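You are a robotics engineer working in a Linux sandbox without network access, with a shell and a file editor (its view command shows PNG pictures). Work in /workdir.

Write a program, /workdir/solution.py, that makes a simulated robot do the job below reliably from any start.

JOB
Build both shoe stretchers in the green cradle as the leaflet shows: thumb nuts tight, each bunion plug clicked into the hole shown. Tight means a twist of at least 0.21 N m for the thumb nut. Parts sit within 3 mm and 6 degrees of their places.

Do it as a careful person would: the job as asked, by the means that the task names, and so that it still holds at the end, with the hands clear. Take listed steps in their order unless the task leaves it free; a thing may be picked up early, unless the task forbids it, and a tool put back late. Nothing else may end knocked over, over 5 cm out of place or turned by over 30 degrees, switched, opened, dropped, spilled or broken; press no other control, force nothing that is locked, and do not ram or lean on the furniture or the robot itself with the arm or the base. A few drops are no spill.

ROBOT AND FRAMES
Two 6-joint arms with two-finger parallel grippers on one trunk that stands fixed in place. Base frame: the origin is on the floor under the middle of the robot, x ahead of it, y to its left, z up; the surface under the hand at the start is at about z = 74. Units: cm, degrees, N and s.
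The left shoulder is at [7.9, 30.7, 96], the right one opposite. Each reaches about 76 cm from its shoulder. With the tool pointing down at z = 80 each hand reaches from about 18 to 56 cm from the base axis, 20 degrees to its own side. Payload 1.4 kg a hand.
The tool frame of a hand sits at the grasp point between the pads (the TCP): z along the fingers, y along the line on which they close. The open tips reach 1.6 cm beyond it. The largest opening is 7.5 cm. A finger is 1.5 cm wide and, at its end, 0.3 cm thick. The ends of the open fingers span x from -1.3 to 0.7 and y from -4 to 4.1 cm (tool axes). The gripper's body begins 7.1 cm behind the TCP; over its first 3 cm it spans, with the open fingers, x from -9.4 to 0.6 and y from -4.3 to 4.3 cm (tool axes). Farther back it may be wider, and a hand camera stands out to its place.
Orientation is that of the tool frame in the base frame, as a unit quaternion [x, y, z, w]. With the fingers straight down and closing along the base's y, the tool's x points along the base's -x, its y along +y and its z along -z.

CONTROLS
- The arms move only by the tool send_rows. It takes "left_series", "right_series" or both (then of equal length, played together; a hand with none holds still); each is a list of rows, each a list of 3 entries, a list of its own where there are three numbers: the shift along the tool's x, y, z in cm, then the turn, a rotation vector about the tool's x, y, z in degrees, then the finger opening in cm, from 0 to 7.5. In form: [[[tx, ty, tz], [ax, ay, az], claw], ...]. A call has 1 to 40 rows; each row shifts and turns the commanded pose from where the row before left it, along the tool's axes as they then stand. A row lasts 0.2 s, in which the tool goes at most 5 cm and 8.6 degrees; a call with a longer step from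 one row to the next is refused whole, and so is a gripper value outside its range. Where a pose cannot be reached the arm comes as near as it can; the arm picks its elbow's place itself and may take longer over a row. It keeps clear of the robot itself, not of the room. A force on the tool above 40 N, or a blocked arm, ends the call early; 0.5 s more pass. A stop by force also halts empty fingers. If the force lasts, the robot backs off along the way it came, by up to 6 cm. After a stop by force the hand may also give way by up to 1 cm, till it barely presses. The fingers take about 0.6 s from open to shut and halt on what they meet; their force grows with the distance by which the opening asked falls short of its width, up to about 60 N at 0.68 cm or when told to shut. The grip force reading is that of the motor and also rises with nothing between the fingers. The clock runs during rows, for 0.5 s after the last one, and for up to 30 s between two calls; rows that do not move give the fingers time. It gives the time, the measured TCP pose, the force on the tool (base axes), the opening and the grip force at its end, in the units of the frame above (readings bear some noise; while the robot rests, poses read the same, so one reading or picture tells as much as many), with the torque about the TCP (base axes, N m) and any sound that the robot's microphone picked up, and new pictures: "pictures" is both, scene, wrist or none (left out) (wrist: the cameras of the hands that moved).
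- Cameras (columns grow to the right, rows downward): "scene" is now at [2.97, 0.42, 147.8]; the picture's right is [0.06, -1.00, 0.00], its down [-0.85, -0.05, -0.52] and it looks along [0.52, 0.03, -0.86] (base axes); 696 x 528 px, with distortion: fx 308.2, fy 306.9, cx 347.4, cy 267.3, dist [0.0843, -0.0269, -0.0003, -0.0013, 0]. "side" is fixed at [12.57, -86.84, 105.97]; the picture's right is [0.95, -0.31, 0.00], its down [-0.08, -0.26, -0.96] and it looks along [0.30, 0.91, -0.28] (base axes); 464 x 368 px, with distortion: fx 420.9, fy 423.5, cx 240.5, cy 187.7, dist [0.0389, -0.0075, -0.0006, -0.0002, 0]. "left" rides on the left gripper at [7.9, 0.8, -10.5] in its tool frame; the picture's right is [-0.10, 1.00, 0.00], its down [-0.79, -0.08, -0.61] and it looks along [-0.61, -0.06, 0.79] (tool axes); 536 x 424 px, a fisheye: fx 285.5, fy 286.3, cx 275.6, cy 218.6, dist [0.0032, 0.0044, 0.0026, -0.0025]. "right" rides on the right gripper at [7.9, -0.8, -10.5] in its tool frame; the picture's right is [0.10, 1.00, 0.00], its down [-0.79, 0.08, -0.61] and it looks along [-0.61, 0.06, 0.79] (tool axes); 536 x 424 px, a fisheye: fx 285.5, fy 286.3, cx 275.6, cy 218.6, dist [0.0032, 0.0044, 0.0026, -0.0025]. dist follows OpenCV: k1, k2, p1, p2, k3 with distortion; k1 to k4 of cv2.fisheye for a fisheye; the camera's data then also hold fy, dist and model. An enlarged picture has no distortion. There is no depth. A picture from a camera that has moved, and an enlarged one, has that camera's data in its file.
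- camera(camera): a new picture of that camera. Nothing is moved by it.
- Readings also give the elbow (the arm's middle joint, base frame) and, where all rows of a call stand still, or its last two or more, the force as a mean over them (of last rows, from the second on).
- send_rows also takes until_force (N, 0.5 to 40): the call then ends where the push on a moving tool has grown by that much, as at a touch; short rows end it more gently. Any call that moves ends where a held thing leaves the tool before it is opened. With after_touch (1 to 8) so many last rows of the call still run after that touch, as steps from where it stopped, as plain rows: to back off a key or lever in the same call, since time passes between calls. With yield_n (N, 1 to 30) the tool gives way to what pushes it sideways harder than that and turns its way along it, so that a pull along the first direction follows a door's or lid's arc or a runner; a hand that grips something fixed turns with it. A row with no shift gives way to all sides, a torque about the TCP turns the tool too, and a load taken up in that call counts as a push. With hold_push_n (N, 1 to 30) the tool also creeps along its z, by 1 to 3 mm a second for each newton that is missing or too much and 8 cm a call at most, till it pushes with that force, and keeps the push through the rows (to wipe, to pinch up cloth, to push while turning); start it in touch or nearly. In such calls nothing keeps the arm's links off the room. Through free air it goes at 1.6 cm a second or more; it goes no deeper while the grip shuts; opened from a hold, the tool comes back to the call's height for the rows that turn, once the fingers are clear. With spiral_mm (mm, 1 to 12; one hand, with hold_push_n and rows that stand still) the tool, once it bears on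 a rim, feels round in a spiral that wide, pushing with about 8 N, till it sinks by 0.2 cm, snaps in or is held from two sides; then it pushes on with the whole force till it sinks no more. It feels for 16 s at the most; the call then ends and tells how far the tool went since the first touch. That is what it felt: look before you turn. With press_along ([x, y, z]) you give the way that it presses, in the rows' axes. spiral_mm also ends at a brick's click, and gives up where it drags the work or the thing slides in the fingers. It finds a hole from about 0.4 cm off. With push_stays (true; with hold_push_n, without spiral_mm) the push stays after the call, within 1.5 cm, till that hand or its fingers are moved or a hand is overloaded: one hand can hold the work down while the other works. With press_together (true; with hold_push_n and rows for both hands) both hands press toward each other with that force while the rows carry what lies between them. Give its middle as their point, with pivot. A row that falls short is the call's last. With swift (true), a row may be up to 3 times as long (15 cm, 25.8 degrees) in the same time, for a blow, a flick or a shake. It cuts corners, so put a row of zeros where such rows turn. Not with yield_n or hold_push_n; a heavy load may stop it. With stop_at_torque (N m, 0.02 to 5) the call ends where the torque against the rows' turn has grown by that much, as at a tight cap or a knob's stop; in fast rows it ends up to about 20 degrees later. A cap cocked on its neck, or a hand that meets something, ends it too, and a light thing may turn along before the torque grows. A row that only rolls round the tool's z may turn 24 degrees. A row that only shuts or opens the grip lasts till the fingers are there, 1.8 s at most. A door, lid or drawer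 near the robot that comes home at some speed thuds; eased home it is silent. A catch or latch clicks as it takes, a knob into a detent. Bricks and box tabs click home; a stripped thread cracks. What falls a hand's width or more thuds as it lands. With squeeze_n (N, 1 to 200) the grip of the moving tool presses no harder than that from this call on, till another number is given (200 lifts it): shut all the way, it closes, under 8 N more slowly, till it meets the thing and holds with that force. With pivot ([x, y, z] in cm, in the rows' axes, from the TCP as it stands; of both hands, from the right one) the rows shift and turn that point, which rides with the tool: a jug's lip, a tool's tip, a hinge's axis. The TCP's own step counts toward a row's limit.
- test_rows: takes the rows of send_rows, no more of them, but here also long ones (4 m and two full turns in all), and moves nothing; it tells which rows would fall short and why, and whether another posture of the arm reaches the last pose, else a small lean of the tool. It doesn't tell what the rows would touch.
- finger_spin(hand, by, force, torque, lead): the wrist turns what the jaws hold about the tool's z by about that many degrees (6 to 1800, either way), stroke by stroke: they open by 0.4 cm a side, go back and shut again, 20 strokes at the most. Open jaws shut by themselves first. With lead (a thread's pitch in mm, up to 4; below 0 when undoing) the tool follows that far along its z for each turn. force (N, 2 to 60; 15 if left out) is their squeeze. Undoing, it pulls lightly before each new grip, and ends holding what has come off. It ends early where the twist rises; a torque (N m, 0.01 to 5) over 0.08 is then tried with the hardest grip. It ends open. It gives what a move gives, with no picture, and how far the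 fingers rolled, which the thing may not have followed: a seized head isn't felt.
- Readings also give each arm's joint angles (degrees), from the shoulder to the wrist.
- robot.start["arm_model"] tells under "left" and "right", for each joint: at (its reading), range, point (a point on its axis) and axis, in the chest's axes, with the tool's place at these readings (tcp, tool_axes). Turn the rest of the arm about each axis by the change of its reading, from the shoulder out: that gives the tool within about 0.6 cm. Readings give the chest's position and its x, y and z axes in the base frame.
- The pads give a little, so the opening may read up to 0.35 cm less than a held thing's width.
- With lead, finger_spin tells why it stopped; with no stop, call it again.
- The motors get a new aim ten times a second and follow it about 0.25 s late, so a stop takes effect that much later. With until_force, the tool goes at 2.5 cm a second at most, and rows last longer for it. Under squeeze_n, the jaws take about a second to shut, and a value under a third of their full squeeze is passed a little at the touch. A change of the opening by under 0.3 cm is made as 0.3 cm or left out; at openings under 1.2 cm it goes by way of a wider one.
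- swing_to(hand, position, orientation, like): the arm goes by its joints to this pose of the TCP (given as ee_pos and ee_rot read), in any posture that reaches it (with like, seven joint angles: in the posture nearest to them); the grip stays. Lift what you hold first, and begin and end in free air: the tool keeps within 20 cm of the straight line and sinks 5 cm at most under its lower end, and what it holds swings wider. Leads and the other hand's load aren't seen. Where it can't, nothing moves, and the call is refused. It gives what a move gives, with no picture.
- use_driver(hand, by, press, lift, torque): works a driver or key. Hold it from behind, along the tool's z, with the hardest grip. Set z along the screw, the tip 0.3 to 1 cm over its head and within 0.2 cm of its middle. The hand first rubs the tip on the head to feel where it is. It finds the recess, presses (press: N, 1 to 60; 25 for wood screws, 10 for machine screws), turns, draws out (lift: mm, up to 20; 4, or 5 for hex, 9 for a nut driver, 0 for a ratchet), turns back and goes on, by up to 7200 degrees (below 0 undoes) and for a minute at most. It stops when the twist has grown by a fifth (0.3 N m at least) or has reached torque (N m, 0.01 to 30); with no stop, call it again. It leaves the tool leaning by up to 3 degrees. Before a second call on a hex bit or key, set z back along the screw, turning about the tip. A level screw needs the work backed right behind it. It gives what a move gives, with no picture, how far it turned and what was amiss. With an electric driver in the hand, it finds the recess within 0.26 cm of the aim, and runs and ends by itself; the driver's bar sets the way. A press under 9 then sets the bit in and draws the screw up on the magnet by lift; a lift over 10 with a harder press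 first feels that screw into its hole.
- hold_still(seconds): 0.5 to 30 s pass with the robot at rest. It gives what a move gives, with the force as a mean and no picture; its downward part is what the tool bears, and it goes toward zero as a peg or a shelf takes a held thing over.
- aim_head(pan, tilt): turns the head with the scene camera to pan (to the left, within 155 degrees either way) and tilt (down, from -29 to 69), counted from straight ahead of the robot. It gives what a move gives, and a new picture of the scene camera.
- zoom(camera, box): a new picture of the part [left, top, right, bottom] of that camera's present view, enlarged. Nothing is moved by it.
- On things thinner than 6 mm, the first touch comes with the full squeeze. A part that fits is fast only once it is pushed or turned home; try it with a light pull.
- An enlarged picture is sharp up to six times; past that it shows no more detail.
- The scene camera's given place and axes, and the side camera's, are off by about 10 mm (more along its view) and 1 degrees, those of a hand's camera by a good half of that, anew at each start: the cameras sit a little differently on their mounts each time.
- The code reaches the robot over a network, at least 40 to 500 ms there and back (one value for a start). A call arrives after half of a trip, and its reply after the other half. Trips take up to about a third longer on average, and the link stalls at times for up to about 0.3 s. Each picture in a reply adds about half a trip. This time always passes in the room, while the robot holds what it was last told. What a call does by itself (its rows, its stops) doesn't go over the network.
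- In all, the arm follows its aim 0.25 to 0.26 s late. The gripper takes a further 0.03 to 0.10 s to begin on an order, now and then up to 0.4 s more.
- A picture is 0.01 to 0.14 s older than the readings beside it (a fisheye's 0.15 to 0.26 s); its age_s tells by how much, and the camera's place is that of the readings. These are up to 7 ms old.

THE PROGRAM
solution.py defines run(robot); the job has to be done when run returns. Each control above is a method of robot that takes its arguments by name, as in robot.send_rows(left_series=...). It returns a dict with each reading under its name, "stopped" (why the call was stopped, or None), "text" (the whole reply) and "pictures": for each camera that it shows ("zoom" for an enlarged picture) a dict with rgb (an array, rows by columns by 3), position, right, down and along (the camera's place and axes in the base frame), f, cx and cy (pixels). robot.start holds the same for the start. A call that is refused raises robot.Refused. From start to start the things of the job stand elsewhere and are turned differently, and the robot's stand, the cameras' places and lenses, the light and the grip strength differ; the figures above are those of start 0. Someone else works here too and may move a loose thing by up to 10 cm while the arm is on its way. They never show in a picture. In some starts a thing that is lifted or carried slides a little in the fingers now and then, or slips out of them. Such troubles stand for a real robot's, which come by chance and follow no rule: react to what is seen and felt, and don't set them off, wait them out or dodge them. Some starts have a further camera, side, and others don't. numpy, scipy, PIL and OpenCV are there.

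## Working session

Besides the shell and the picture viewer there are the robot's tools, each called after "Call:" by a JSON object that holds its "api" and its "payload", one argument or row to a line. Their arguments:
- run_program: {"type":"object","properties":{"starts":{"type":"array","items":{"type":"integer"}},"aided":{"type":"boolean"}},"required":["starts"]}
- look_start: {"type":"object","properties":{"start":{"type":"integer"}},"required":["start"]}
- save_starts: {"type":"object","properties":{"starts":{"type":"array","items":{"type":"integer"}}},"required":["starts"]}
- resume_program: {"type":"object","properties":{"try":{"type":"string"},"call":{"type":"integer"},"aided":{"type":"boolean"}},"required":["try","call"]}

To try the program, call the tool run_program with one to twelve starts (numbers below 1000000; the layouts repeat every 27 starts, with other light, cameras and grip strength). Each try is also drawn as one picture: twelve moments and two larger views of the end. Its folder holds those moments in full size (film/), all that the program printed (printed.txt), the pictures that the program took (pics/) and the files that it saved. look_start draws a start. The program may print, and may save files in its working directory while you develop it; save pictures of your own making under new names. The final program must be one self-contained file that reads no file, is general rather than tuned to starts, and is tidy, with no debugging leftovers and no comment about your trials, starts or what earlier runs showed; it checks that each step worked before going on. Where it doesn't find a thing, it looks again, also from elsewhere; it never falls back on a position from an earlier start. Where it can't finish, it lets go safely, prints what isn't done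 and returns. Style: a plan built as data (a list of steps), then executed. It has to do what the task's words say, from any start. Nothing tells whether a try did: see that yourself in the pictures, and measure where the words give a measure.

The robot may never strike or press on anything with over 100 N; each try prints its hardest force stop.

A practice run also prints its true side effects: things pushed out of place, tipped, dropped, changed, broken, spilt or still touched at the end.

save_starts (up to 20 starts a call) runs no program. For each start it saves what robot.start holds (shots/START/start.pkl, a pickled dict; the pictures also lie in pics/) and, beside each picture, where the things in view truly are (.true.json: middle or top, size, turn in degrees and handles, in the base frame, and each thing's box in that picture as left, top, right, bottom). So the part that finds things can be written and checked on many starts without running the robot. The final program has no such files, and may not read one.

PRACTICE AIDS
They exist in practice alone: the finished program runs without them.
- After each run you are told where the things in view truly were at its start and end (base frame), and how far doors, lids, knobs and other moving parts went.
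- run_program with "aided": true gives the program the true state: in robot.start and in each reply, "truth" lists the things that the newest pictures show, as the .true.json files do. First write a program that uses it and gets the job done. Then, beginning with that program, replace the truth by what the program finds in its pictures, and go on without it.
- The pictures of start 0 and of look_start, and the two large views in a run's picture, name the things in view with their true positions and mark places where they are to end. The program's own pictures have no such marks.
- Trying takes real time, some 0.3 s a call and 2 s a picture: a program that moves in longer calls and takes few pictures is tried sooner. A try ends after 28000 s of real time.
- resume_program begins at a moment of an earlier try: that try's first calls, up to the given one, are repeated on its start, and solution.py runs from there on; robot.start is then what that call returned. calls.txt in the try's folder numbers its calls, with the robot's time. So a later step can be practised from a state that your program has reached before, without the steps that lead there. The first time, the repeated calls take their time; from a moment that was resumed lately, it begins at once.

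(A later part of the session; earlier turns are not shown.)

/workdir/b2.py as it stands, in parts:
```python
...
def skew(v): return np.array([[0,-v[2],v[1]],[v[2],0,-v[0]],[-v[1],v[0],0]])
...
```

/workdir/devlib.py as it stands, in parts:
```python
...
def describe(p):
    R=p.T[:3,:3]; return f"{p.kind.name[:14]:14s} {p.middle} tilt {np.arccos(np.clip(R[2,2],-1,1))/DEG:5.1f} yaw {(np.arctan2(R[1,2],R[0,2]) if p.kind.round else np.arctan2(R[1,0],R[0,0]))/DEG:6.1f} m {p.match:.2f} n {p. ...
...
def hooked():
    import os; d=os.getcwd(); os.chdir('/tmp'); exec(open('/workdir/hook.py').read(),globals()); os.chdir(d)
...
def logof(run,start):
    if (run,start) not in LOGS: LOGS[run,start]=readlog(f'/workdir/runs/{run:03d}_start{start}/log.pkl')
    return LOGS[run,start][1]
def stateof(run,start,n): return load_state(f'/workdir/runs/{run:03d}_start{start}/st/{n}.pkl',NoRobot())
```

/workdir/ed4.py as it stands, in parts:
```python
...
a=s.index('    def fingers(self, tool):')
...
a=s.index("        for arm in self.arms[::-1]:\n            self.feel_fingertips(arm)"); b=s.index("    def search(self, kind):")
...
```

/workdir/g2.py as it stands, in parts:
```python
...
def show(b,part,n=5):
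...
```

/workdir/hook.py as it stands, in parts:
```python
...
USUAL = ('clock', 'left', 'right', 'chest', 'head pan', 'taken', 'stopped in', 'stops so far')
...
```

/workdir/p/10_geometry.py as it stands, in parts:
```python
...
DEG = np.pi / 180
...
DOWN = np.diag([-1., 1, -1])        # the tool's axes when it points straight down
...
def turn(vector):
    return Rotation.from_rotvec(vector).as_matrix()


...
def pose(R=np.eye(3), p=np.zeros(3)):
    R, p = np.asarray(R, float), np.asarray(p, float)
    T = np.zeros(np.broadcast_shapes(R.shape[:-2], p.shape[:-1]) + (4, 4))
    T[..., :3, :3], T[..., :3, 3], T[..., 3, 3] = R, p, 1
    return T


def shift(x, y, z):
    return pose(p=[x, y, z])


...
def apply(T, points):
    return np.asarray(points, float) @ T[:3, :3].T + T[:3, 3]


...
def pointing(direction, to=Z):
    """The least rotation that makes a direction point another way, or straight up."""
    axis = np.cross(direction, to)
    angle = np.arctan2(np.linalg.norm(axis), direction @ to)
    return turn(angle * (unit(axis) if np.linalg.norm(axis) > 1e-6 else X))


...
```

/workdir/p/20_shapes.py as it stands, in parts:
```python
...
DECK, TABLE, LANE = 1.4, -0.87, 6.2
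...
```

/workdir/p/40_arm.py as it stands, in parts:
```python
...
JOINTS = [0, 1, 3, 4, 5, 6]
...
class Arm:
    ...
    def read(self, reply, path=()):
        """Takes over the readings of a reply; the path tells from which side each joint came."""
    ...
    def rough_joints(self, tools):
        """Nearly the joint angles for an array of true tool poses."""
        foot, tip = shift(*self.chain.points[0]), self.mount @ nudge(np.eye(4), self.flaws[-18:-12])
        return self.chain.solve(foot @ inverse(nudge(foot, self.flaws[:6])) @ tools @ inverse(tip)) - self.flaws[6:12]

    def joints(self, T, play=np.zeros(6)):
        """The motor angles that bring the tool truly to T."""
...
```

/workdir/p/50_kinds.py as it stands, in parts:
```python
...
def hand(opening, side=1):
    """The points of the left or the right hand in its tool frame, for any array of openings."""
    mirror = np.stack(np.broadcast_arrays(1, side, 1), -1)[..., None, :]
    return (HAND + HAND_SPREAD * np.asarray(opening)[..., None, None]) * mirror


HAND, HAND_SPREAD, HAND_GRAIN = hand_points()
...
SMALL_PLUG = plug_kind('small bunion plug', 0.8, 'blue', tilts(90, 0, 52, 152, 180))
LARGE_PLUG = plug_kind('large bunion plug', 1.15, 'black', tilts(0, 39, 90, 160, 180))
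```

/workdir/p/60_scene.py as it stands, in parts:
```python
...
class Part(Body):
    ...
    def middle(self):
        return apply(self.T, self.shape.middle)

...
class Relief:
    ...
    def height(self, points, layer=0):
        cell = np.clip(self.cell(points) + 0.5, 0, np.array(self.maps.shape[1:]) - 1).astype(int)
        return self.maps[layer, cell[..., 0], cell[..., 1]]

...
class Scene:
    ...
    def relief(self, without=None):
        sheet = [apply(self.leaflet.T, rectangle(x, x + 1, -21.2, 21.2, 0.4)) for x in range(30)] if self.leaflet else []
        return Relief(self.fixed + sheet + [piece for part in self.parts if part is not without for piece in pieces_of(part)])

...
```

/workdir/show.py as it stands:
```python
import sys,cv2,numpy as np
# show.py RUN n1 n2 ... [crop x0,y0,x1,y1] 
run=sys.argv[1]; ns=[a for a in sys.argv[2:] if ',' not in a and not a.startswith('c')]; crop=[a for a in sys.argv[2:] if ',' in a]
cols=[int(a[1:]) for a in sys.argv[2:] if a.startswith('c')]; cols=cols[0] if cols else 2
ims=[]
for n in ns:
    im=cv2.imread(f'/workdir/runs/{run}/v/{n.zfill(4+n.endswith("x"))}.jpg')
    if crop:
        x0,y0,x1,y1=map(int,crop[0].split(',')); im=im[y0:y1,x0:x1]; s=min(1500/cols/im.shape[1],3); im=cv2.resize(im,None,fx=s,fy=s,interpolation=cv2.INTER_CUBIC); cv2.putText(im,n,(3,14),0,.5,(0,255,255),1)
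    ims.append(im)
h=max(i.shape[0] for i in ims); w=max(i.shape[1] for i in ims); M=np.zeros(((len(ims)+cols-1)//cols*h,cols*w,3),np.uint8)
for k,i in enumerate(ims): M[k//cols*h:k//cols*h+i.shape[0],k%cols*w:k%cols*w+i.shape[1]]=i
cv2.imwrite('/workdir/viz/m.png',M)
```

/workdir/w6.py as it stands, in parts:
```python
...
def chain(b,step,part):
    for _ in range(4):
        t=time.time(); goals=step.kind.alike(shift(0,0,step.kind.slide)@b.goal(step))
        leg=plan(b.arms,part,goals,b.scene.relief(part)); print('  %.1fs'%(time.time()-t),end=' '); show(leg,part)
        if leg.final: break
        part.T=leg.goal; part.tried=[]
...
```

```bash
cd /workdir && cat > g3.py <<'EOF'
exec(open('devlib.py').read()); hooked()
for s,arm,rng in ((20,'left',(218,266)),(16,'right',(223,303))):
    L=logof(46,s); print('==',s)
    for n in range(*rng):
        name,k,r=L[n-1]
        if name in('send_rows','swing_to') and isinstance(r,dict):
            rows=k.get(arm+'_series')
            tot=np.sum([x[0] for x in rows],0) if rows else None
            odd=[l for l in r['text'].split('\n') if l and not l.startswith(USUAL)]
            print(n,name[:4],len(rows) if rows else '',tot,'q',np.array(r[arm+'_joint angles'])[JOINTS],'pos',r[arm+'_ee_pos'],'F',r[arm+'_ft_force'],'T',r[arm+'_wrist_torque'],odd)
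EOF
python3 g3.py | cut -c1-230; python3 show.py 046_start20 225 231 265 c3; cp viz/m.png viz/a.png; python3 show.py 046_start16 229 239 270 c3; python3 -c "
import cv2,numpy as np
cv2.imwrite('viz/m.png',np.vstack([cv2.imread('viz/a.png'),cv2.imread('viz/m.png')]))"
```

```text
== 20
218 send  None q [-47.5  11.7  91.1  76.3  89.9 -47.6] pos [23.87, 54.3, 98.21] F [1.9, 2.4, 0.3] T [0.08, 0.05, 0.05] []
219 swin  None q [-47.4  11.8  91.1  76.2  90.  -47.5] pos [23.95, 54.33, 98.2] F [-3.3, -3.2, -2.8] T [0.02, -0.01, -0.01] []
220 send 29 [-32.51 -55.4   19.29] q [ 25.9  81.   25.1  19.  108.8  26.7] pos [70.89, 2.3, 82.22] F [-9.6, 4.7, 0.7] T [0.0, -0.05, -0.02] []
222 send 4 [2.12 1.25 1.71] q [ 25.5  82.6  25.8  16.  108.1  26.6] pos [71.29, 2.56, 80.69] F [0.7, -1.5, 0.8] T [0.05, 0.02, -0.01] []
224 send 6 [1.65 0.84 1.26] q [ 25.2  85.3  25.4  13.2 108.6  26.7] pos [71.59, 2.86, 78.54] F [-8.7, 4.1, 2.9] T [-0.06, -0.05, -0.06] []
226 send 2 [ 0.5  -0.73 -0.19] q [ 25.6  86.   24.4  13.4 109.   26.4] pos [71.53, 2.61, 78.39] F [-7.1, 4.7, 1.8] T [-0.05, -0.05, 0.01] []
228 send 2 [ 0.07 -0.41 -0.05] q [ 25.7  88.2  20.3  14.9 109.5  26.7] pos [71.73, 2.48, 78.33] F [-2.5, 2.2, 2.6] T [-0.02, -0.07, -0.02] []
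230 send 2 [ 0.02 -0.12  0.02] q [ 25.8  88.6  19.1  16.  109.5  26.8] pos [71.6, 2.33, 78.46] F [-2.9, 2.1, 2.7] T [0.04, -0.08, 0.02] []
232 swin  None q [ 25.8  88.4  20.1  14.5 109.9  26.7] pos [71.83, 2.47, 78.41] F [-4.5, 2.0, 1.5] T [-0.01, -0.07, 0.01] []
233 send 3 [0. 0. 0.] q [ 25.7  88.4  20.1  14.5 109.9  26.7] pos [71.85, 2.48, 78.46] F [-2.4, 0.6, -0.3] T [0.02, -0.14, 0.04] []
234 send 4 [-3.06 -0.98 -1.45] q [ 25.8  85.8  20.6  16.6 109.8  26.8] pos [71.84, 2.39, 80.62] F [5.2, -2.7, -2.2] T [0.05, 0.02, -0.01] []
235 swin  None q [ 25.7  85.6  20.9  16.5 109.8  26.8] pos [71.83, 2.48, 80.56] F [-9.1, 3.7, 2.8] T [0.01, -0.01, -0.04] []
236 send 29 [ 29.36  54.81 -22.94] q [-47.   12.2  91.   76.6  90.3 -46.9] pos [23.97, 54.12, 98.04] F [3.9, 3.4, 2.1] T [0.07, 0.02, 0.04] []
239 swin  None q [-47.   12.2  91.   76.5  90.4 -46.9] pos [23.96, 54.15, 98.01] F [-1.0, -1.3, -0.9] T [0.0, 0.01, -0.02] []
240 send 19 [-39.02 -45.11  17.03] q [25.3 47.2 75.4 16.1 97.4  5.5] pos [58.96, 6.85, 84.9] F [-10.7, 5.4, 0.3] T [0.0, 0.0, -0.11] []
243 swin  None q [25.2 47.2 75.4 16.1 97.3  5.4] pos [58.97, 6.92, 84.93] F [-0.8, 0.9, 0.0] T [-0.01, -0.01, 0.0] []
244 send 20 [ 38.53  43.6  -20.06] q [-47.2  12.1  91.2  76.7  90.2 -46.8] pos [23.83, 54.04, 98.02] F [2.7, 2.6, 1.8] T [0.01, -0.01, 0.03] []
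245 swin  None q [-47.2  12.1  91.2  76.7  90.2 -46.8] pos [23.82, 54.04, 98.02] F [3.4, 3.6, 0.7] T [0.05, -0.01, 0.03] []
246 send  None q [-47.2  12.1  91.2  76.7  90.2 -46.8] pos [23.8, 54.03, 98.01] F [4.3, 2.2, 1.5] T [0.04, 0.05, 0.02] []
249 swin  None q [-47.2  12.   91.3  76.7  90.2 -46.8] pos [23.76, 53.99, 98.01] F [2.6, 2.2, 0.2] T [0.09, 0.02, 0.03] []
250 send  None q [-47.2  12.   91.3  76.7  90.1 -46.8] pos [23.75, 53.98, 98.0] F [2.2, 1.6, 2.1] T [0.04, 0.0, 0.04] []
251 swin  None q [-47.2  12.   91.3  76.7  90.2 -46.8] pos [23.76, 54.0, 97.98] F [-1.3, -1.3, -2.0] T [-0.02, -0.01, -0.02] []
252 send 28 [-32.85 -54.44  19.89] q [ 24.9  80.9  26.7  17.8 107.5  26.3] pos [71.11, 3.16, 81.4] F [-7.5, 3.5, -0.1] T [-0.09, -0.01, 0.01] []
254 send 3 [2.51 0.3  1.24] q [ 25.   82.1  28.5  14.1 107.1  26.6] pos [71.21, 2.9, 79.77] F [4.5, -1.8, 1.5] T [0.09, 0.04, 0.01] []
256 send 4 [0.15 0.15 0.98] q [ 25.   84.8  27.2  11.3 107.6  26.7] pos [71.69, 2.81, 78.43] F [-8.6, 5.1, 1.3] T [0.02, -0.02, -0.01] []
258 send 2 [ 0.39  0.39 -0.37] q [ 25.   83.9  29.3  10.5 108.   27. ] pos [71.53, 3.06, 78.15] F [10.4, -3.8, -1.7] T [0.03, 0.08, -0.1] []
260 send 2 [ 0.22 -0.4   0.21] q [ 25.3  85.   26.9  11.5 108.7  27.6] pos [71.68, 2.75, 78.38] F [5.2, -1.7, 0.0] T [0.0, -0.01, -0.04] []
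262 send 2 [-0.09  0.12  0.02] q [ 25.3  85.3  25.5  13.4 108.9  28.1] pos [71.52, 2.85, 78.43] F [-6.7, 4.2, 1.4] T [-0.05, -0.07, -0.04] []
264 send 2 [0.06 0.01 0.  ] q [ 25.4  86.9  22.4  15.4 109.7  28.7] pos [71.49, 2.86, 78.32] F [-6.1, 3.6, 1.4] T [0.0, -0.07, -0.08] []
== 16
223 swin  None q [ -0.1  50.2  65.4  34.6  63.5 -36.8] pos [61.58, -25.0, 85.64] F [-6.4, 0.1, -0.7] T [0.0, -0.02, 0.0] []
224 send 10 [-8.44  6.99 14.73] q [14.8 80.6 25.7 17.9 90.8 20.1] pos [74.15, -10.7, 82.22] F [5.8, 0.7, -0.5] T [-0.04, 0.1, 0.09] []
226 send 5 [ 3.26 -1.03  1.6 ] q [15.  81.9 29.  14.2 91.  20.4] pos [73.75, -10.59, 79.34] F [-1.1, -0.7, 2.5] T [-0.02, 0.07, 0.05] []
228 send 5 [ 1.24 -1.23  1.29] q [14.6 85.6 27.7 12.6 90.5 20.1] pos [73.62, -10.96, 76.38] F [-6.6, -1.6, 2.1] T [-0.04, 0.11, -0.06] []
230 send 2 [ 0.06 -0.61  0.05] q [14.5 86.9 25.4 13.7 91.3 20. ] pos [73.83, -11.27, 76.24] F [-3.5, -0.3, 1.3] T [0.02, -0.03, -0.01] []
232 send 2 [0.12 0.4  0.  ] q [14.4 87.3 24.4 14.5 90.6 20.5] pos [73.77, -11.18, 76.22] F [-7.9, -1.6, 2.1] T [-0.07, -0.04, -0.02] []
234 send 2 [0.3  0.75 0.  ] q [14.8 88.1 22.7 15.4 91.1 20.2] pos [73.73, -10.78, 76.24] F [5.4, 2.2, -1.3] T [0.01, 0.13, 0.01] []
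236 send 2 [ 0.04  0.32 -0.05] q [14.9 90.  18.2 18.3 90.7 20.2] pos [73.68, -10.59, 76.42] F [-4.3, -1.6, 1.4] T [0.01, -0.07, -0.04] []
238 send 2 [ 0.1  -0.02  0.  ] q [14.9 90.2 18.7 17.7 90.7 20.2] pos [73.66, -10.59, 76.06] F [3.0, 1.1, -0.5] T [-0.03, 0.12, -0.03] []
240 swin  None q [14.8 90.1 18.7 17.9 90.7 20.2] pos [73.68, -10.81, 76.06] F [-2.8, 0.1, 1.1] T [-0.03, -0.07, -0.02] []
241 send 3 [0. 0. 0.] q [14.8 90.1 18.6 17.9 90.7 20.2] pos [73.67, -10.72, 76.06] F [-4.0, -0.6, 1.0] T [-0.01, -0.07, -0.03] []
242 swin  None q [14.7 90.2 18.  18.2 90.7 20.2] pos [73.8, -10.8, 76.36] F [2.1, 0.5, 0.0] T [-0.02, 0.03, -0.04] []
243 send 22 [ 31.24 -44.65 -35.69] q [-47.2  12.   91.1  76.7  89.7 -47. ] pos [23.93, -54.0, 98.09] F [3.7, -2.7, 2.3] T [-0.06, -0.01, -0.03] []
248 swin  None q [-47.2  12.   91.   77.2  89.8 -47. ] pos [23.79, -53.89, 98.1] F [-3.0, 4.0, -2.1] T [-0.03, -0.03, -0.03] []
249 send 18 [-40.11  34.12  26.43] q [11.4 61.5 56.6 23.1 87.4 -1.7] pos [65.91, -17.29, 80.84] F [-6.3, -1.5, 1.6] T [-0.03, -0.01, 0.05] []
252 swin  None q [11.5 61.5 56.3 23.7 87.5 -1.8] pos [65.85, -17.22, 80.95] F [3.8, 1.5, -0.5] T [0.0, 0.07, -0.03] []
253 send 7 [ 1.42  5.05 -5.13] q [ 21.7  55.8  60.8  30.4 112.4  31. ] pos [61.6, -12.47, 83.35] F [7.6, 3.2, -0.6] T [0.03, -0.04, 0.06] []
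256 swin  None q [ 21.6  55.8  60.9  30.4 112.4  30.9] pos [61.59, -12.59, 83.3] F [0.7, 0.1, -0.2] T [-0.03, -0.01, -0.02] []
257 send 7 [-7.48  1.5  11.51] q [ 12.2  75.6  39.5  11.5 101.5  43.8] pos [74.41, -15.5, 80.57] F [-11.9, -2.9, 1.5] T [-0.06, 0.03, -0.02] []
259 send 4 [ 2.75 -1.13  1.34] q [ 13.2  77.9  40.5   7.5 102.8  44.7] pos [74.36, -14.7, 78.38] F [1.4, 1.0, 1.3] T [-0.05, 0.07, 0.07] []
261 send 4 [ 0.84 -0.42  1.15] q [ 13.4  80.8  38.6   5.1 104.2  45.1] pos [74.88, -14.69, 77.0] F [-5.6, -1.6, 1.9] T [0.02, 0.05, 0.06] []
263 send 2 [ 1.3  -0.52 -0.12] q [ 13.4  80.8  38.9   4.8 103.8  45.1] pos [74.86, -14.57, 76.93] F [1.1, -0.4, 2.7] T [-0.08, 0.06, 0.04] []
265 send 2 [ 0.05 -0.03 -0.01] q [ 13.4  80.8  39.    4.7 103.6  44.4] pos [74.85, -14.55, 76.91] F [0.6, -0.2, 3.3] T [-0.07, 0.07, -0.06] []
267 send 2 [-0.6   0.73 -0.1 ] q [ 13.4  81.1  38.5   4.8 102.8  44.8] pos [74.85, -14.29, 76.91] F [-9.9, -3.4, 2.9] T [-0.11, -0.12, -0.03] []
269 send 2 [ 0.05 -0.03  0.02] q [ 13.4  81.1  38.5   4.9 102.8  44.8] pos [74.85, -14.29, 76.91] F [-9.3, -2.3, 2.0] T [-0.04, -0.13, -0.03] []
271 send 2 [ 0.02  0.15 -0.02] q [ 13.4  81.2  38.1   5.4 102.8  44.9] pos [74.84, -14.26, 76.92] F [-10.9, -3.6, 2.3] T [-0.05, -0.14, -0.02] []
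272 swin  None q [ 13.4  81.1  38.1   5.3 103.   44.8] pos [74.91, -14.37, 77.01] F [-3.1, -1.0, 0.5] T [-0.02, 0.0, -0.01] []
273 send 3 [0. 0. 0.] q [ 13.4  81.1  38.1   5.3 103.   44.8] pos [74.91, -14.37, 77.01] F [-2.4, -0.9, 0.8] T [0.0, 0.03, 0.0] []
274 send 7 [-4.08  3.4  -3.12] q [ 13.5  76.4  37.7  11.  103.   44.9] pos [74.79, -14.23, 81.21] F [-0.3, -0.8, -2.4] T [-0.03, -0.05, 0.01] []
275 swin  None q [ 13.5  76.4  37.7  10.9 103.   44.8] pos [74.8, -14.24, 81.12] F [-0.9, -0.8, -0.2] T [0.0, 0.02, -0.01] []
276 send 22 [ 19.98 -47.47 -26.22] q [-47.2  11.8  91.   76.7  89.9 -47.2] pos [23.94, -54.02, 98.17] F [4.4, -2.9, 0.6] T [-0.05, 0.03, -0.07] []
279 swin  None q [-47.1  11.9  91.   76.7  90.  -47.2] pos [23.94, -54.04, 98.15] F [-1.6, 0.8, -1.2] T [-0.06, -0.01, 0.03] []
280 send 18 [-40.17  34.69  26.54] q [11.6 61.5 56.6 23.2 87.6 -1.8] pos [65.86, -17.14, 80.87] F [-8.5, -1.6, 0.1] T [-0.07, 0.04, 0.04] []
283 swin  None q [11.6 61.7 56.3 23.3 87.6 -1.8] pos [65.96, -17.19, 80.87] F [-7.7, -1.2, 0.1] T [0.0, -0.07, -0.03] []
284 send 7 [ 1.41  5.47 -5.04] q [ 22.3  56.8  59.3  31.3 113.   31.9] pos [61.62, -11.88, 83.17] F [8.0, 1.9, -0.6] T [0.04, -0.04, 0.06] []
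287 swin  None q [ 22.2  56.9  59.2  31.4 112.9  31.8] pos [61.64, -12.03, 83.13] F [-10.5, -4.9, -0.9] T [0.02, -0.1, -0.04] []
288 send 11 [-5.83 -4.77 11.22] q [ 12.7  76.4  38.7   9.6  85.8 -29.4] pos [74.57, -15.49, 80.4] F [-9.9, -1.7, 1.6] T [-0.03, 0.08, -0.1] []
290 send 4 [1.57 0.78 1.31] q [ 12.6  78.9  38.9   6.7  84.7 -29.9] pos [74.6, -15.33, 78.15] F [-10.0, -1.8, 2.0] T [0.01, 0.02, -0.06] []
292 send 4 [1.6  0.73 1.22] q [ 12.5  81.8  36.5   5.1  84.5 -29.9] pos [75.04, -15.25, 76.95] F [-7.8, -1.3, 3.5] T [0.06, 0.06, -0.06] []
294 send 2 [ 0.57 -0.16 -0.11] q [ 12.5  82.1  36.1   5.1  84.8 -30.1] pos [75.13, -15.39, 76.89] F [-7.0, -0.8, 2.7] T [0.08, -0.01, 0.0] []
296 send 2 [ 0.03 -0.01  0.04] q [ 12.5  82.1  36.1   5.1  84.8 -30.1] pos [75.14, -15.4, 76.89] F [-8.0, -1.0, 1.9] T [0.05, 0.03, 0.01] []
298 send 2 [-0.01  0.02  0.01] q [ 12.5  82.6  35.    5.7  84.8 -30.2] pos [75.23, -15.39, 76.89] F [-9.5, -1.2, 2.1] T [0.05, -0.06, -0.01] []
300 send 2 [-0.02 -0.04  0.01] q [ 12.5  83.1  34.1   6.2  84.8 -30.2] pos [75.32, -15.37, 76.86] F [-9.8, -0.6, 2.2] T [0.07, -0.07, 0.01] []
302 send 2 [0.63 1.53 0.23] q [ 12.9  83.   34.3   6.1  85.1 -30.4] pos [75.21, -14.99, 76.83] F [-1.8, -1.0, 3.0] T [0.11, -0.02, 0.03] []
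```

View /workdir/viz/m.png

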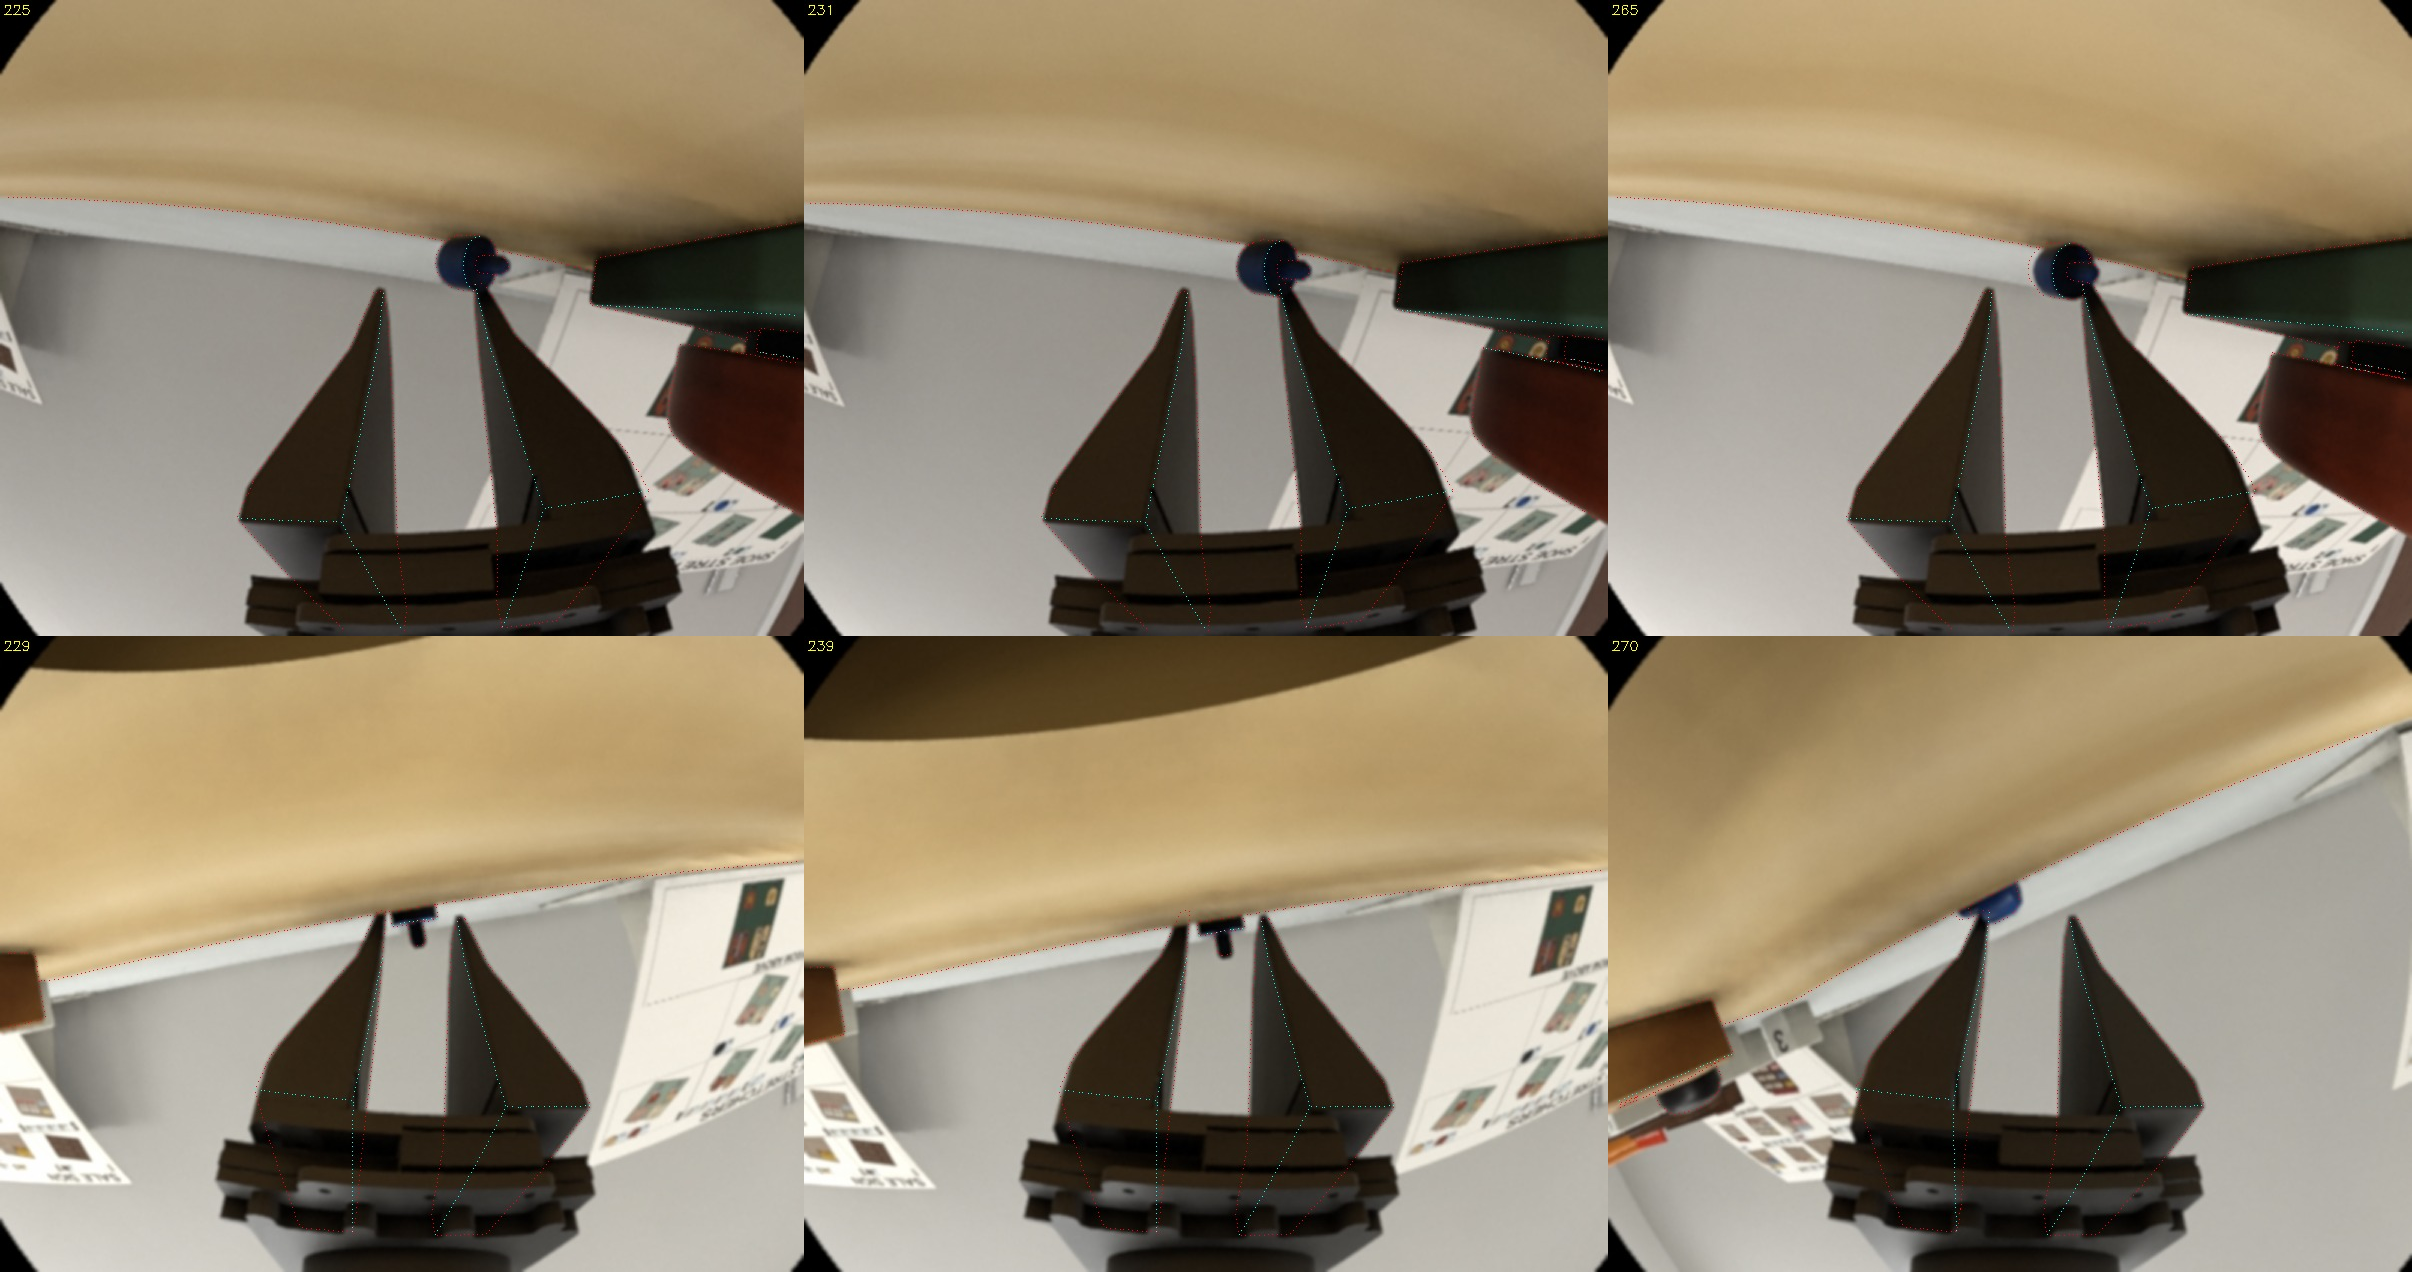

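```bash
cd /workdir && cat > g4.py <<'EOF'
exec(open('devlib.py').read()); hooked()
def explore(b,part,point,pad,opening):
    rel=b.scene.relief(part)
    G=np.array([(y,l,r) for y in range(-50,51,2) for l in np.arange(44,64,1.) for r in range(-60,61,4)])
    R=turn(G[:,:1]*DEG*Z)@turn(-G[:,1:2]*DEG*Y)@DOWN@turn(G[:,2:]*DEG*Z)
    T=pose(R,point-R@np.array(pad))
    for arm in b.arms:
        slack=np.minimum(*[arm.chain.slack(arm.rough_joints(shift(0,0,u)@T)) for u in (0,4.5)])
        ok=(slack>14)&(np.abs(R[:,2,1])<.55)
        if not ok.any(): print(arm.name,'none'); continue
        t,g,s=T[ok],G[ok],slack[ok]
        P=hand(opening,arm.side)@np.swapaxes(t[:,:3,:3],1,2)+t[:,None,:3,3]
        gap=P[...,2]-rel.height(P,np.array([1,2,3])[HAND_GRAIN])
        fine,coarse=gap[:,HAND_GRAIN<2].min(1),gap[:,HAND_GRAIN==2].min(1)
        reserve=51.6*(1-np.cos(s*DEG/2))
        ask=np.arcsin(t[:,2,1])/DEG; skew=np.arcsin(t[:,:3,1]@part.T[:3,2])/DEG
        for amax in (10,20,32):
            score=np.where((np.abs(ask)<amax)&(fine>0),np.minimum(reserve,coarse+0.5),-9)
            i=np.argmax(score); print(arm.name,amax,g[i],'slack %.0f reserve %.2f fine %.2f coarse %.2f askew %.0f skew %.0f'%(s[i],reserve[i],fine[i],coarse[i],ask[i],skew[i]))
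        # exact
        try: q=arm.joints(t[i]); print('   exact slack',arm.chain.slack(q))
        except Trouble: print('   exact: out')
b=stateof(46,20,238); part=max((p for p in b.scene.parts if p.kind is SMALL_PLUG),key=lambda p:p.middle[0]); print(describe(part),part.anchor)
for dz in (0,0.25):
  for pad in ((0.3,0,1.3),(0.15,0,1.15)): print(dz,pad); explore(b,part,apply(part.T,(0,0,.5))+dz*Z,pad,2.5)
b=stateof(46,16,208); part=max((p for p in b.scene.parts if p.kind is SMALL_PLUG),key=lambda p:p.middle[0]); part.T=pose(pointing(-Z),(18.76,-30.42,TABLE+1.4))
for z in (0.03,0.3,0.5): print('16',z); explore(b,part,np.array((18.76,-30.42,z)),(0.3,0,1.3),2.5)
EOF
python3 g4.py
```

```text
small bunion p [ 16.19 -15.53   0.77] tilt  90.1 yaw  -40.5 m 0.58 n 67 [ 16.43 -15.74   0.77]
0 (0.3, 0, 1.3)
left 10 [-8. 55. -8.] slack 15 reserve 0.45 fine 0.06 coarse -0.04 askew -7 skew -37
left 20 [-8. 55. -8.] slack 15 reserve 0.45 fine 0.06 coarse -0.04 askew -7 skew -37
left 32 [-8. 55. -8.] slack 15 reserve 0.45 fine 0.06 coarse -0.04 askew -7 skew -37
   exact slack 16.111667115616488
right 10 [ 6. 63. 36.] slack 15 reserve 0.44 fine -0.51 coarse -2.28 askew 32 skew -24
right 20 [ 6. 63. 36.] slack 15 reserve 0.44 fine -0.51 coarse -2.28 askew 32 skew -24
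right 32 [ 6. 63. 36.] slack 15 reserve 0.44 fine -0.51 coarse -2.28 askew 32 skew -24
   exact slack 15.757409597721065
0 (0.15, 0, 1.15)
left 10 [-4. 57.  0.] slack 16 reserve 0.48 fine 0.02 coarse -0.63 askew 0 skew -36
left 20 [-4. 57.  0.] slack 16 reserve 0.48 fine 0.02 coarse -0.63 askew 0 skew -36
left 32 [-4. 57.  0.] slack 16 reserve 0.48 fine 0.02 coarse -0.63 askew 0 skew -36
   exact slack 15.818281460574855
right 10 [ 8. 63. 36.] slack 15 reserve 0.44 fine -0.68 coarse -1.88 askew 32 skew -25
right 20 [ 8. 63. 36.] slack 15 reserve 0.44 fine -0.68 coarse -1.88 askew 32 skew -25
right 32 [ 8. 63. 36.] slack 15 reserve 0.44 fine -0.68 coarse -1.88 askew 32 skew -25
   exact slack 15.769202727601517
0.25 (0.3, 0, 1.3)
left 10 [-6. 56. -4.] slack 16 reserve 0.50 fine 0.39 coarse 0.01 askew -3 skew -37
left 20 [ -4.  55. -24.] slack 20 reserve 0.80 fine 0.01 coarse 0.43 askew -19 skew -47
left 32 [ -4.  55. -24.] slack 20 reserve 0.80 fine 0.01 coarse 0.43 askew -19 skew -47
   exact slack 20.92315526314056
right 10 [ 6. 63. 36.] slack 15 reserve 0.46 fine -0.26 coarse -2.03 askew 32 skew -24
right 20 [ 32.  63. -20.] slack 14 reserve 0.41 fine 0.02 coarse -1.41 askew -18 skew -70
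right 32 [ 32.  63. -20.] slack 14 reserve 0.41 fine 0.02 coarse -1.41 askew -18 skew -70
   exact slack 14.905724618586616
0.25 (0.15, 0, 1.15)
left 10 [-8. 55. -8.] slack 14 reserve 0.41 fine 0.10 coarse -0.00 askew -7 skew -37
left 20 [-8. 55. -8.] slack 14 reserve 0.41 fine 0.10 coarse -0.00 askew -7 skew -37
left 32 [-8. 55. -8.] slack 14 reserve 0.41 fine 0.10 coarse -0.00 askew -7 skew -37
   exact slack 15.462174189170156
right 10 [ 8. 63. 36.] slack 15 reserve 0.46 fine -0.43 coarse -1.63 askew 32 skew -25
right 20 [ 8. 63. 36.] slack 15 reserve 0.46 fine -0.43 coarse -1.63 askew 32 skew -25
right 32 [ 8. 63. 36.] slack 15 reserve 0.46 fine -0.43 coarse -1.63 askew 32 skew -25
   exact slack 16.155301595851242
16 0.03
left none
right 10 [10. 56.  4.] slack 15 reserve 0.44 fine 0.09 coarse -0.98 askew 3 skew -3
right 20 [10. 56.  4.] slack 15 reserve 0.44 fine 0.09 coarse -0.98 askew 3 skew -3
right 32 [10. 56.  4.] slack 15 reserve 0.44 fine 0.09 coarse -0.98 askew 3 skew -3
   exact slack 14.597402921369687
16 0.3
left none
right 10 [10. 56.  0.] slack 14 reserve 0.41 fine 0.01 coarse -0.61 askew 0 skew -0
right 20 [10. 56.  0.] slack 14 reserve 0.41 fine 0.01 coarse -0.61 askew 0 skew -0
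right 32 [10. 56.  0.] slack 14 reserve 0.41 fine 0.01 coarse -0.61 askew 0 skew -0
   exact slack 14.03384208256806
16 0.5
left none
right 10 [12. 56. -8.] slack 15 reserve 0.42 fine 0.03 coarse -0.35 askew -7 skew 7
right 20 [ 6. 55. 20.] slack 15 reserve 0.45 fine 0.06 coarse -0.20 askew 16 skew -16
right 32 [ 6. 55. 20.] slack 15 reserve 0.45 fine 0.06 coarse -0.20 askew 16 skew -16
   exact slack 14.697348190409532
```

```bash
cd /workdir && grep -H "\] pick " runs/04[35]_start*/dev.txt | grep -E "bunion|nut" | awk '{p=0; for(i=1;i<=NF;i++) if($i=="price") p=$(i+1); if ($NF!="0.0" || p>30) print}' | sed 's/dev.txt://; s/runs\///' | cut -c1-200; echo; grep -H "\] pick " runs/04[35]_start*/dev.txt | grep -c -- "-0.75\]"; cat > g5.py <<'EOF'
exec(open('devlib.py').read()); hooked()
from g2 import show
b=stateof(45,20,1072)
part=max((p for p in b.scene.parts if p.kind is LARGE_PLUG and not p.seated),key=lambda p:p.middle[0])
show(b,part)
EOF
python3 g5.py
```

```text
043_start0/[693] pick small bunion p [-12.63  42.5    0.8 ] tilt  90.3 yaw   73.3 m 0.67 n 120 left final price 15.4 lean 25 65 mid [0.  0.  0.8] aside 0.4
043_start0/[759] pick small bunion p [ -3.84 -45.17  -0.08] tilt  90.9 yaw -129.4 m 0.66 n 78 right final price 11.4 lean 31 60 mid [0.  0.  0.8] aside 0.4
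043_start0/[819] pick small bunion p [-14.8  -45.46  -0.08] tilt  90.9 yaw  159.6 m 0.64 n 85 right STAGE [ -7.24 -19.65   0.8 ] price 15.6 lean 4 5 mid [0.  0.  0.5] aside -0.4
043_start0/[920] pick small bunion p [20.07 22.99  0.24] tilt 152.3 yaw -160.3 m 0.57 n 110 left STAGE [-10.24  16.65   0.8 ] price 20.1 lean 47 20 mid [0.  0.  0.5] aside -0.4
043_start2/[993] pick small bunion p [-9.94 45.14 -0.07] tilt  90.3 yaw   33.0 m 0.65 n 111 left STAGE [-4.42 19.21  0.8 ] price 19.3 lean 10 10 mid [0.  0.  0.8] aside 0.4
043_start3/[808] pick small bunion p [10.42 43.6   0.79] tilt  90.9 yaw  -50.0 m 0.68 n 115 left STAGE [-1.2 28.5  0.8] price 16.2 lean 14 15 mid [0.  0.  0.5] aside -0.4
043_start5/[767] pick small bunion p [ 12.62 -43.33   0.77] tilt  91.9 yaw  -88.4 m 0.73 n 72 right STAGE [ -7.42 -28.79   0.8 ] price 20.6 lean 15 5 mid [0.  0.  0.5] aside 0.4
043_start5/[969] pick small bunion p [12.47 40.43  0.69] tilt  92.3 yaw   73.0 m 0.68 n 44 left STAGE [-7.42 16.21  0.8 ] price 25.3 lean 50 5 mid [0.  0.  0.3] aside -0.4
043_start7/[756] pick small bunion p [ 17.3  -19.35   0.8 ] tilt  90.2 yaw  163.7 m 0.74 n 66 left STAGE [ -7.24 -19.35   0.8 ] price 27.4 lean 50 50 mid [0.  0.  0.8] aside -0.4
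043_start7/[916] pick small bunion p [-18.9   26.47  -0.07] tilt  91.0 yaw   94.5 m 0.70 n 89 left STAGE [ -7.29 -16.29   0.8 ] price 18.4 lean 15 0 mid [0.  0.  0.5] aside -0.4
043_start8/[922] pick small bunion p [-4.72 37.97  0.79] tilt  90.8 yaw  143.2 m 0.71 n 60 left STAGE [ 4.58 16.21  0.8 ] price 25.2 lean 30 0 mid [0.  0.  0.5] aside -0.85
043_start8/[953] pick small bunion p [-3.81 38.04  0.81] tilt  53.4 yaw  174.0 m 0.63 n 85 left final price 9.6 lean 25 40 mid [0.  0.  0.8] aside 0.4
043_start8/[986] pick small bunion p [-3.2  37.84  0.8 ] tilt  90.3 yaw  159.1 m 0.73 n 112 left STAGE [ -7.2 -16.5   0.8] price 20.9 lean 5 5 mid [0.  0.  0.5] aside -0.85
045_start10/[925] pick small bunion p [10.43 43.61  0.8 ] tilt  90.7 yaw  -46.2 m 0.68 n 56 left STAGE [-13.35  16.76   0.72] price 21.5 lean 18 10 mid [0.  0.  0.5] aside -0.4
045_start19/[888] pick small bunion p [10.44 43.18  0.79] tilt  91.0 yaw  150.4 m 0.71 n 77 left final price 13.8 lean 48 45 mid [0.  0.  0.8] aside 0.4
045_start20/[1062] pick small bunion p [ 16.24 -15.42   0.81] tilt  90.0 yaw  -41.4 m 0.67 n 82 left STAGE [-7.57 22.75  1.01] price 59.6 lean 52 25 mid [0.  0.  0.5] aside -0.85
045_start20/[1082] pick small bunion p [ 16.12 -15.35   0.8 ] tilt  90.1 yaw  -41.3 m 0.68 n 83 left STAGE [-7.65 31.76  0.72] price 58.1 lean 55 45 mid [0.  0.  0.5] aside -0.85
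045_start20/[1102] pick small bunion p [ 16.13 -15.36   0.81] tilt  90.0 yaw  -41.5 m 0.68 n 84 left STAGE [-10.65  31.76   0.72] price 59.6 lean 55 45 mid [0.  0.  0.8] aside -0.85
045_start20/[1122] pick small bunion p [ 16.2  -15.38   0.8 ] tilt  90.1 yaw  -41.2 m 0.67 n 83 left STAGE [-7.43 25.25  1.01] price 60.3 lean 53 30 mid [0.  0.  0.5] aside -0.85
045_start20/[1142] pick small bunion p [ 16.21 -15.38   0.8 ] tilt  90.1 yaw  -41.3 m 0.67 n 83 left STAGE [-7.65 31.76  0.72] price 61.6 lean 55 45 mid [0.  0.  0.5] aside -0.85
045_start20/[1162] pick small bunion p [ 16.19 -15.38   0.8 ] tilt  90.1 yaw  -41.6 m 0.68 n 84 left STAGE [-7.57 22.75  1.01] price 62.1 lean 52 25 mid [0.  0.  0.5] aside -0.85
045_start20/[1182] pick small bunion p [ 16.06 -15.33   0.8 ] tilt  90.1 yaw  -41.3 m 0.68 n 83 left STAGE [-7.43 25.25  1.01] price 62.2 lean 53 30 mid [0.  0.  0.5] aside -0.85
045_start20/[1202] pick small bunion p [ 16.23 -15.4    0.8 ] tilt  90.0 yaw  -41.3 m 0.67 n 83 left STAGE [-10.65  31.76   0.72] price 63.5 lean 55 45 mid [0.  0.  0.8] aside -0.85
045_start21/[939] pick small bunion p [ 5.18 45.26 -0.08] tilt  91.2 yaw  -98.3 m 0.75 n 46 left STAGE [-10.24  16.65   0.72] price 15.1 lean 21 20 mid [0.  0.  0.5] aside 0.4
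045_start22/[804] pick small bunion p [ -3.99 -37.24   0.8 ] tilt  90.8 yaw    9.1 m 0.75 n 84 right STAGE [-13.71 -22.71   0.72] price 24.2 lean 1 0 mid [0.  0.  0.5] aside 0.4
045_start22/[890] pick small bunion p [-18.84  21.36   0.23] tilt 152.9 yaw -104.3 m 0.60 n 128 left STAGE [-7.43 28.25  1.01] price 22.1 lean 14 30 mid [0.  0.  0.5] aside -0.4
045_start22/[1010] pick small bunion p [ 4.28 45.9  -0.09] tilt  90.4 yaw -174.7 m 0.75 n 69 left final price 10.6 lean 45 45 mid [0.  0.  0.8] aside 0.4
045_start23/[689] pick small bunion p [17.26 23.69  0.78] tilt  91.2 yaw -106.0 m 0.75 n 77 left STAGE [ 4.58 19.21  0.72] price 16.5 lean 15 0 mid [0.  0.  0.5] aside 0.4
045_start23/[870] pick small bunion p [  2.22 -43.01   0.8 ] tilt  90.6 yaw   25.5 m 0.67 n 118 right STAGE [ -7.2  -22.5    0.72] price 24.7 lean 1 0 mid [0.  0.  0.3] aside -0.4
045_start24/[804] pick small bunion p [ 17.61 -31.94   0.79] tilt  90.8 yaw  -86.5 m 0.70 n 86 right STAGE [-10.24 -22.35   0.72] price 31.9 lean 50 5 mid [0.  0.  0.3] aside 0.0
045_start24/[902] pick small bunion p [-13.46  45.44  -0.08] tilt  90.5 yaw -172.7 m 0.67 n 104 left final price 13.1 lean 51 40 mid [0.  0.  0.8] aside 0.85
045_start24/[948] pick small bunion p [-19.07 -12.35  -0.07] tilt  90.9 yaw  -49.1 m 0.64 n 123 left STAGE [-7.29 31.29  0.72] price 17.9 lean 15 0 mid [0.  0.  0.5] aside 0.4
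045_start25/[940] pick small bunion p [-18.95 -33.68  -0.07] tilt  90.4 yaw  -73.5 m 0.67 n 126 right final price 25.3 lean 40 50 mid [0.  0.  0.8] aside 0.85
045_start25/[975] pick small bunion p [-18.87 -33.58  -0.07] tilt  90.5 yaw  -72.9 m 0.68 n 118 right STAGE [ -4.2  -22.5    0.72] price 27.9 lean 16 5 mid [0.  0.  0.5] aside -0.85
045_start25/[1015] pick small bunion p [-18.7  -33.32   0.13] tilt  52.3 yaw  -72.2 m 0.48 n 117 right final price 6.3 lean 29 25 mid [0.  0.  0.8] aside 0.4
045_start26/[667] pick small bunion p [-7.84 45.59  0.23] tilt 152.6 yaw  -45.5 m 0.58 n 115 left STAGE [-7.21 22.42  0.72] price 17.8 lean 39 25 mid [0.  0.  0.5] aside -0.4
045_start26/[929] pick small bunion p [ 19.9  -42.36  -0.09] tilt  91.0 yaw -107.4 m 0.70 n 69 right STAGE [ -7.29 -22.71   0.72] price 17.2 lean 16 15 mid [0.  0.  0.5] aside 0.4

0
large bunion p [14.73 38.93  1.14] tilt  89.9 yaw  175.4 m 0.76 n 6
left 16.0 grip [0.  0.  0.8] 1.2 aside 0.0 strain [6.92] crowd [3.2] lean 55 askew 0 skew [ 0.02  0.   15.  ] q [-27.  76.  48.   2.  78. -12.] yaw 10
left 16.6 grip [0.  0.  0.5] 1.0 aside 0.0 strain [6.32] crowd [3.2] lean 55 askew 0 skew [ 0.04  0.01 30.  ] q [-23.  75.  49.  -0.  93.  -1.] yaw 25
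left 17.6 grip [0.  0.  0.8] 1.2 aside 0.4 strain [9.95] crowd [0.] lean 52 askew 15 skew [ 0.02  0.   15.  ] q [-23.  77.  44.   7.  91. -22.] yaw 23
left 18.6 grip [0.  0.  0.5] 1.0 aside 0.4 strain [11.19] crowd [0.] lean 52 askew 15 skew [ 0.02  0.   15.  ] q [-23.  78.  41.   8.  91. -22.] yaw 23
left 18.7 grip [0.  0.  0.8] 0.6000000000000001 aside 0.0 strain [12.25] crowd [0.] lean 50 askew 0 skew [ 0.04  0.01 30.  ] q [-23.  79.  38.  12.  93.  -1.] yaw 25
```

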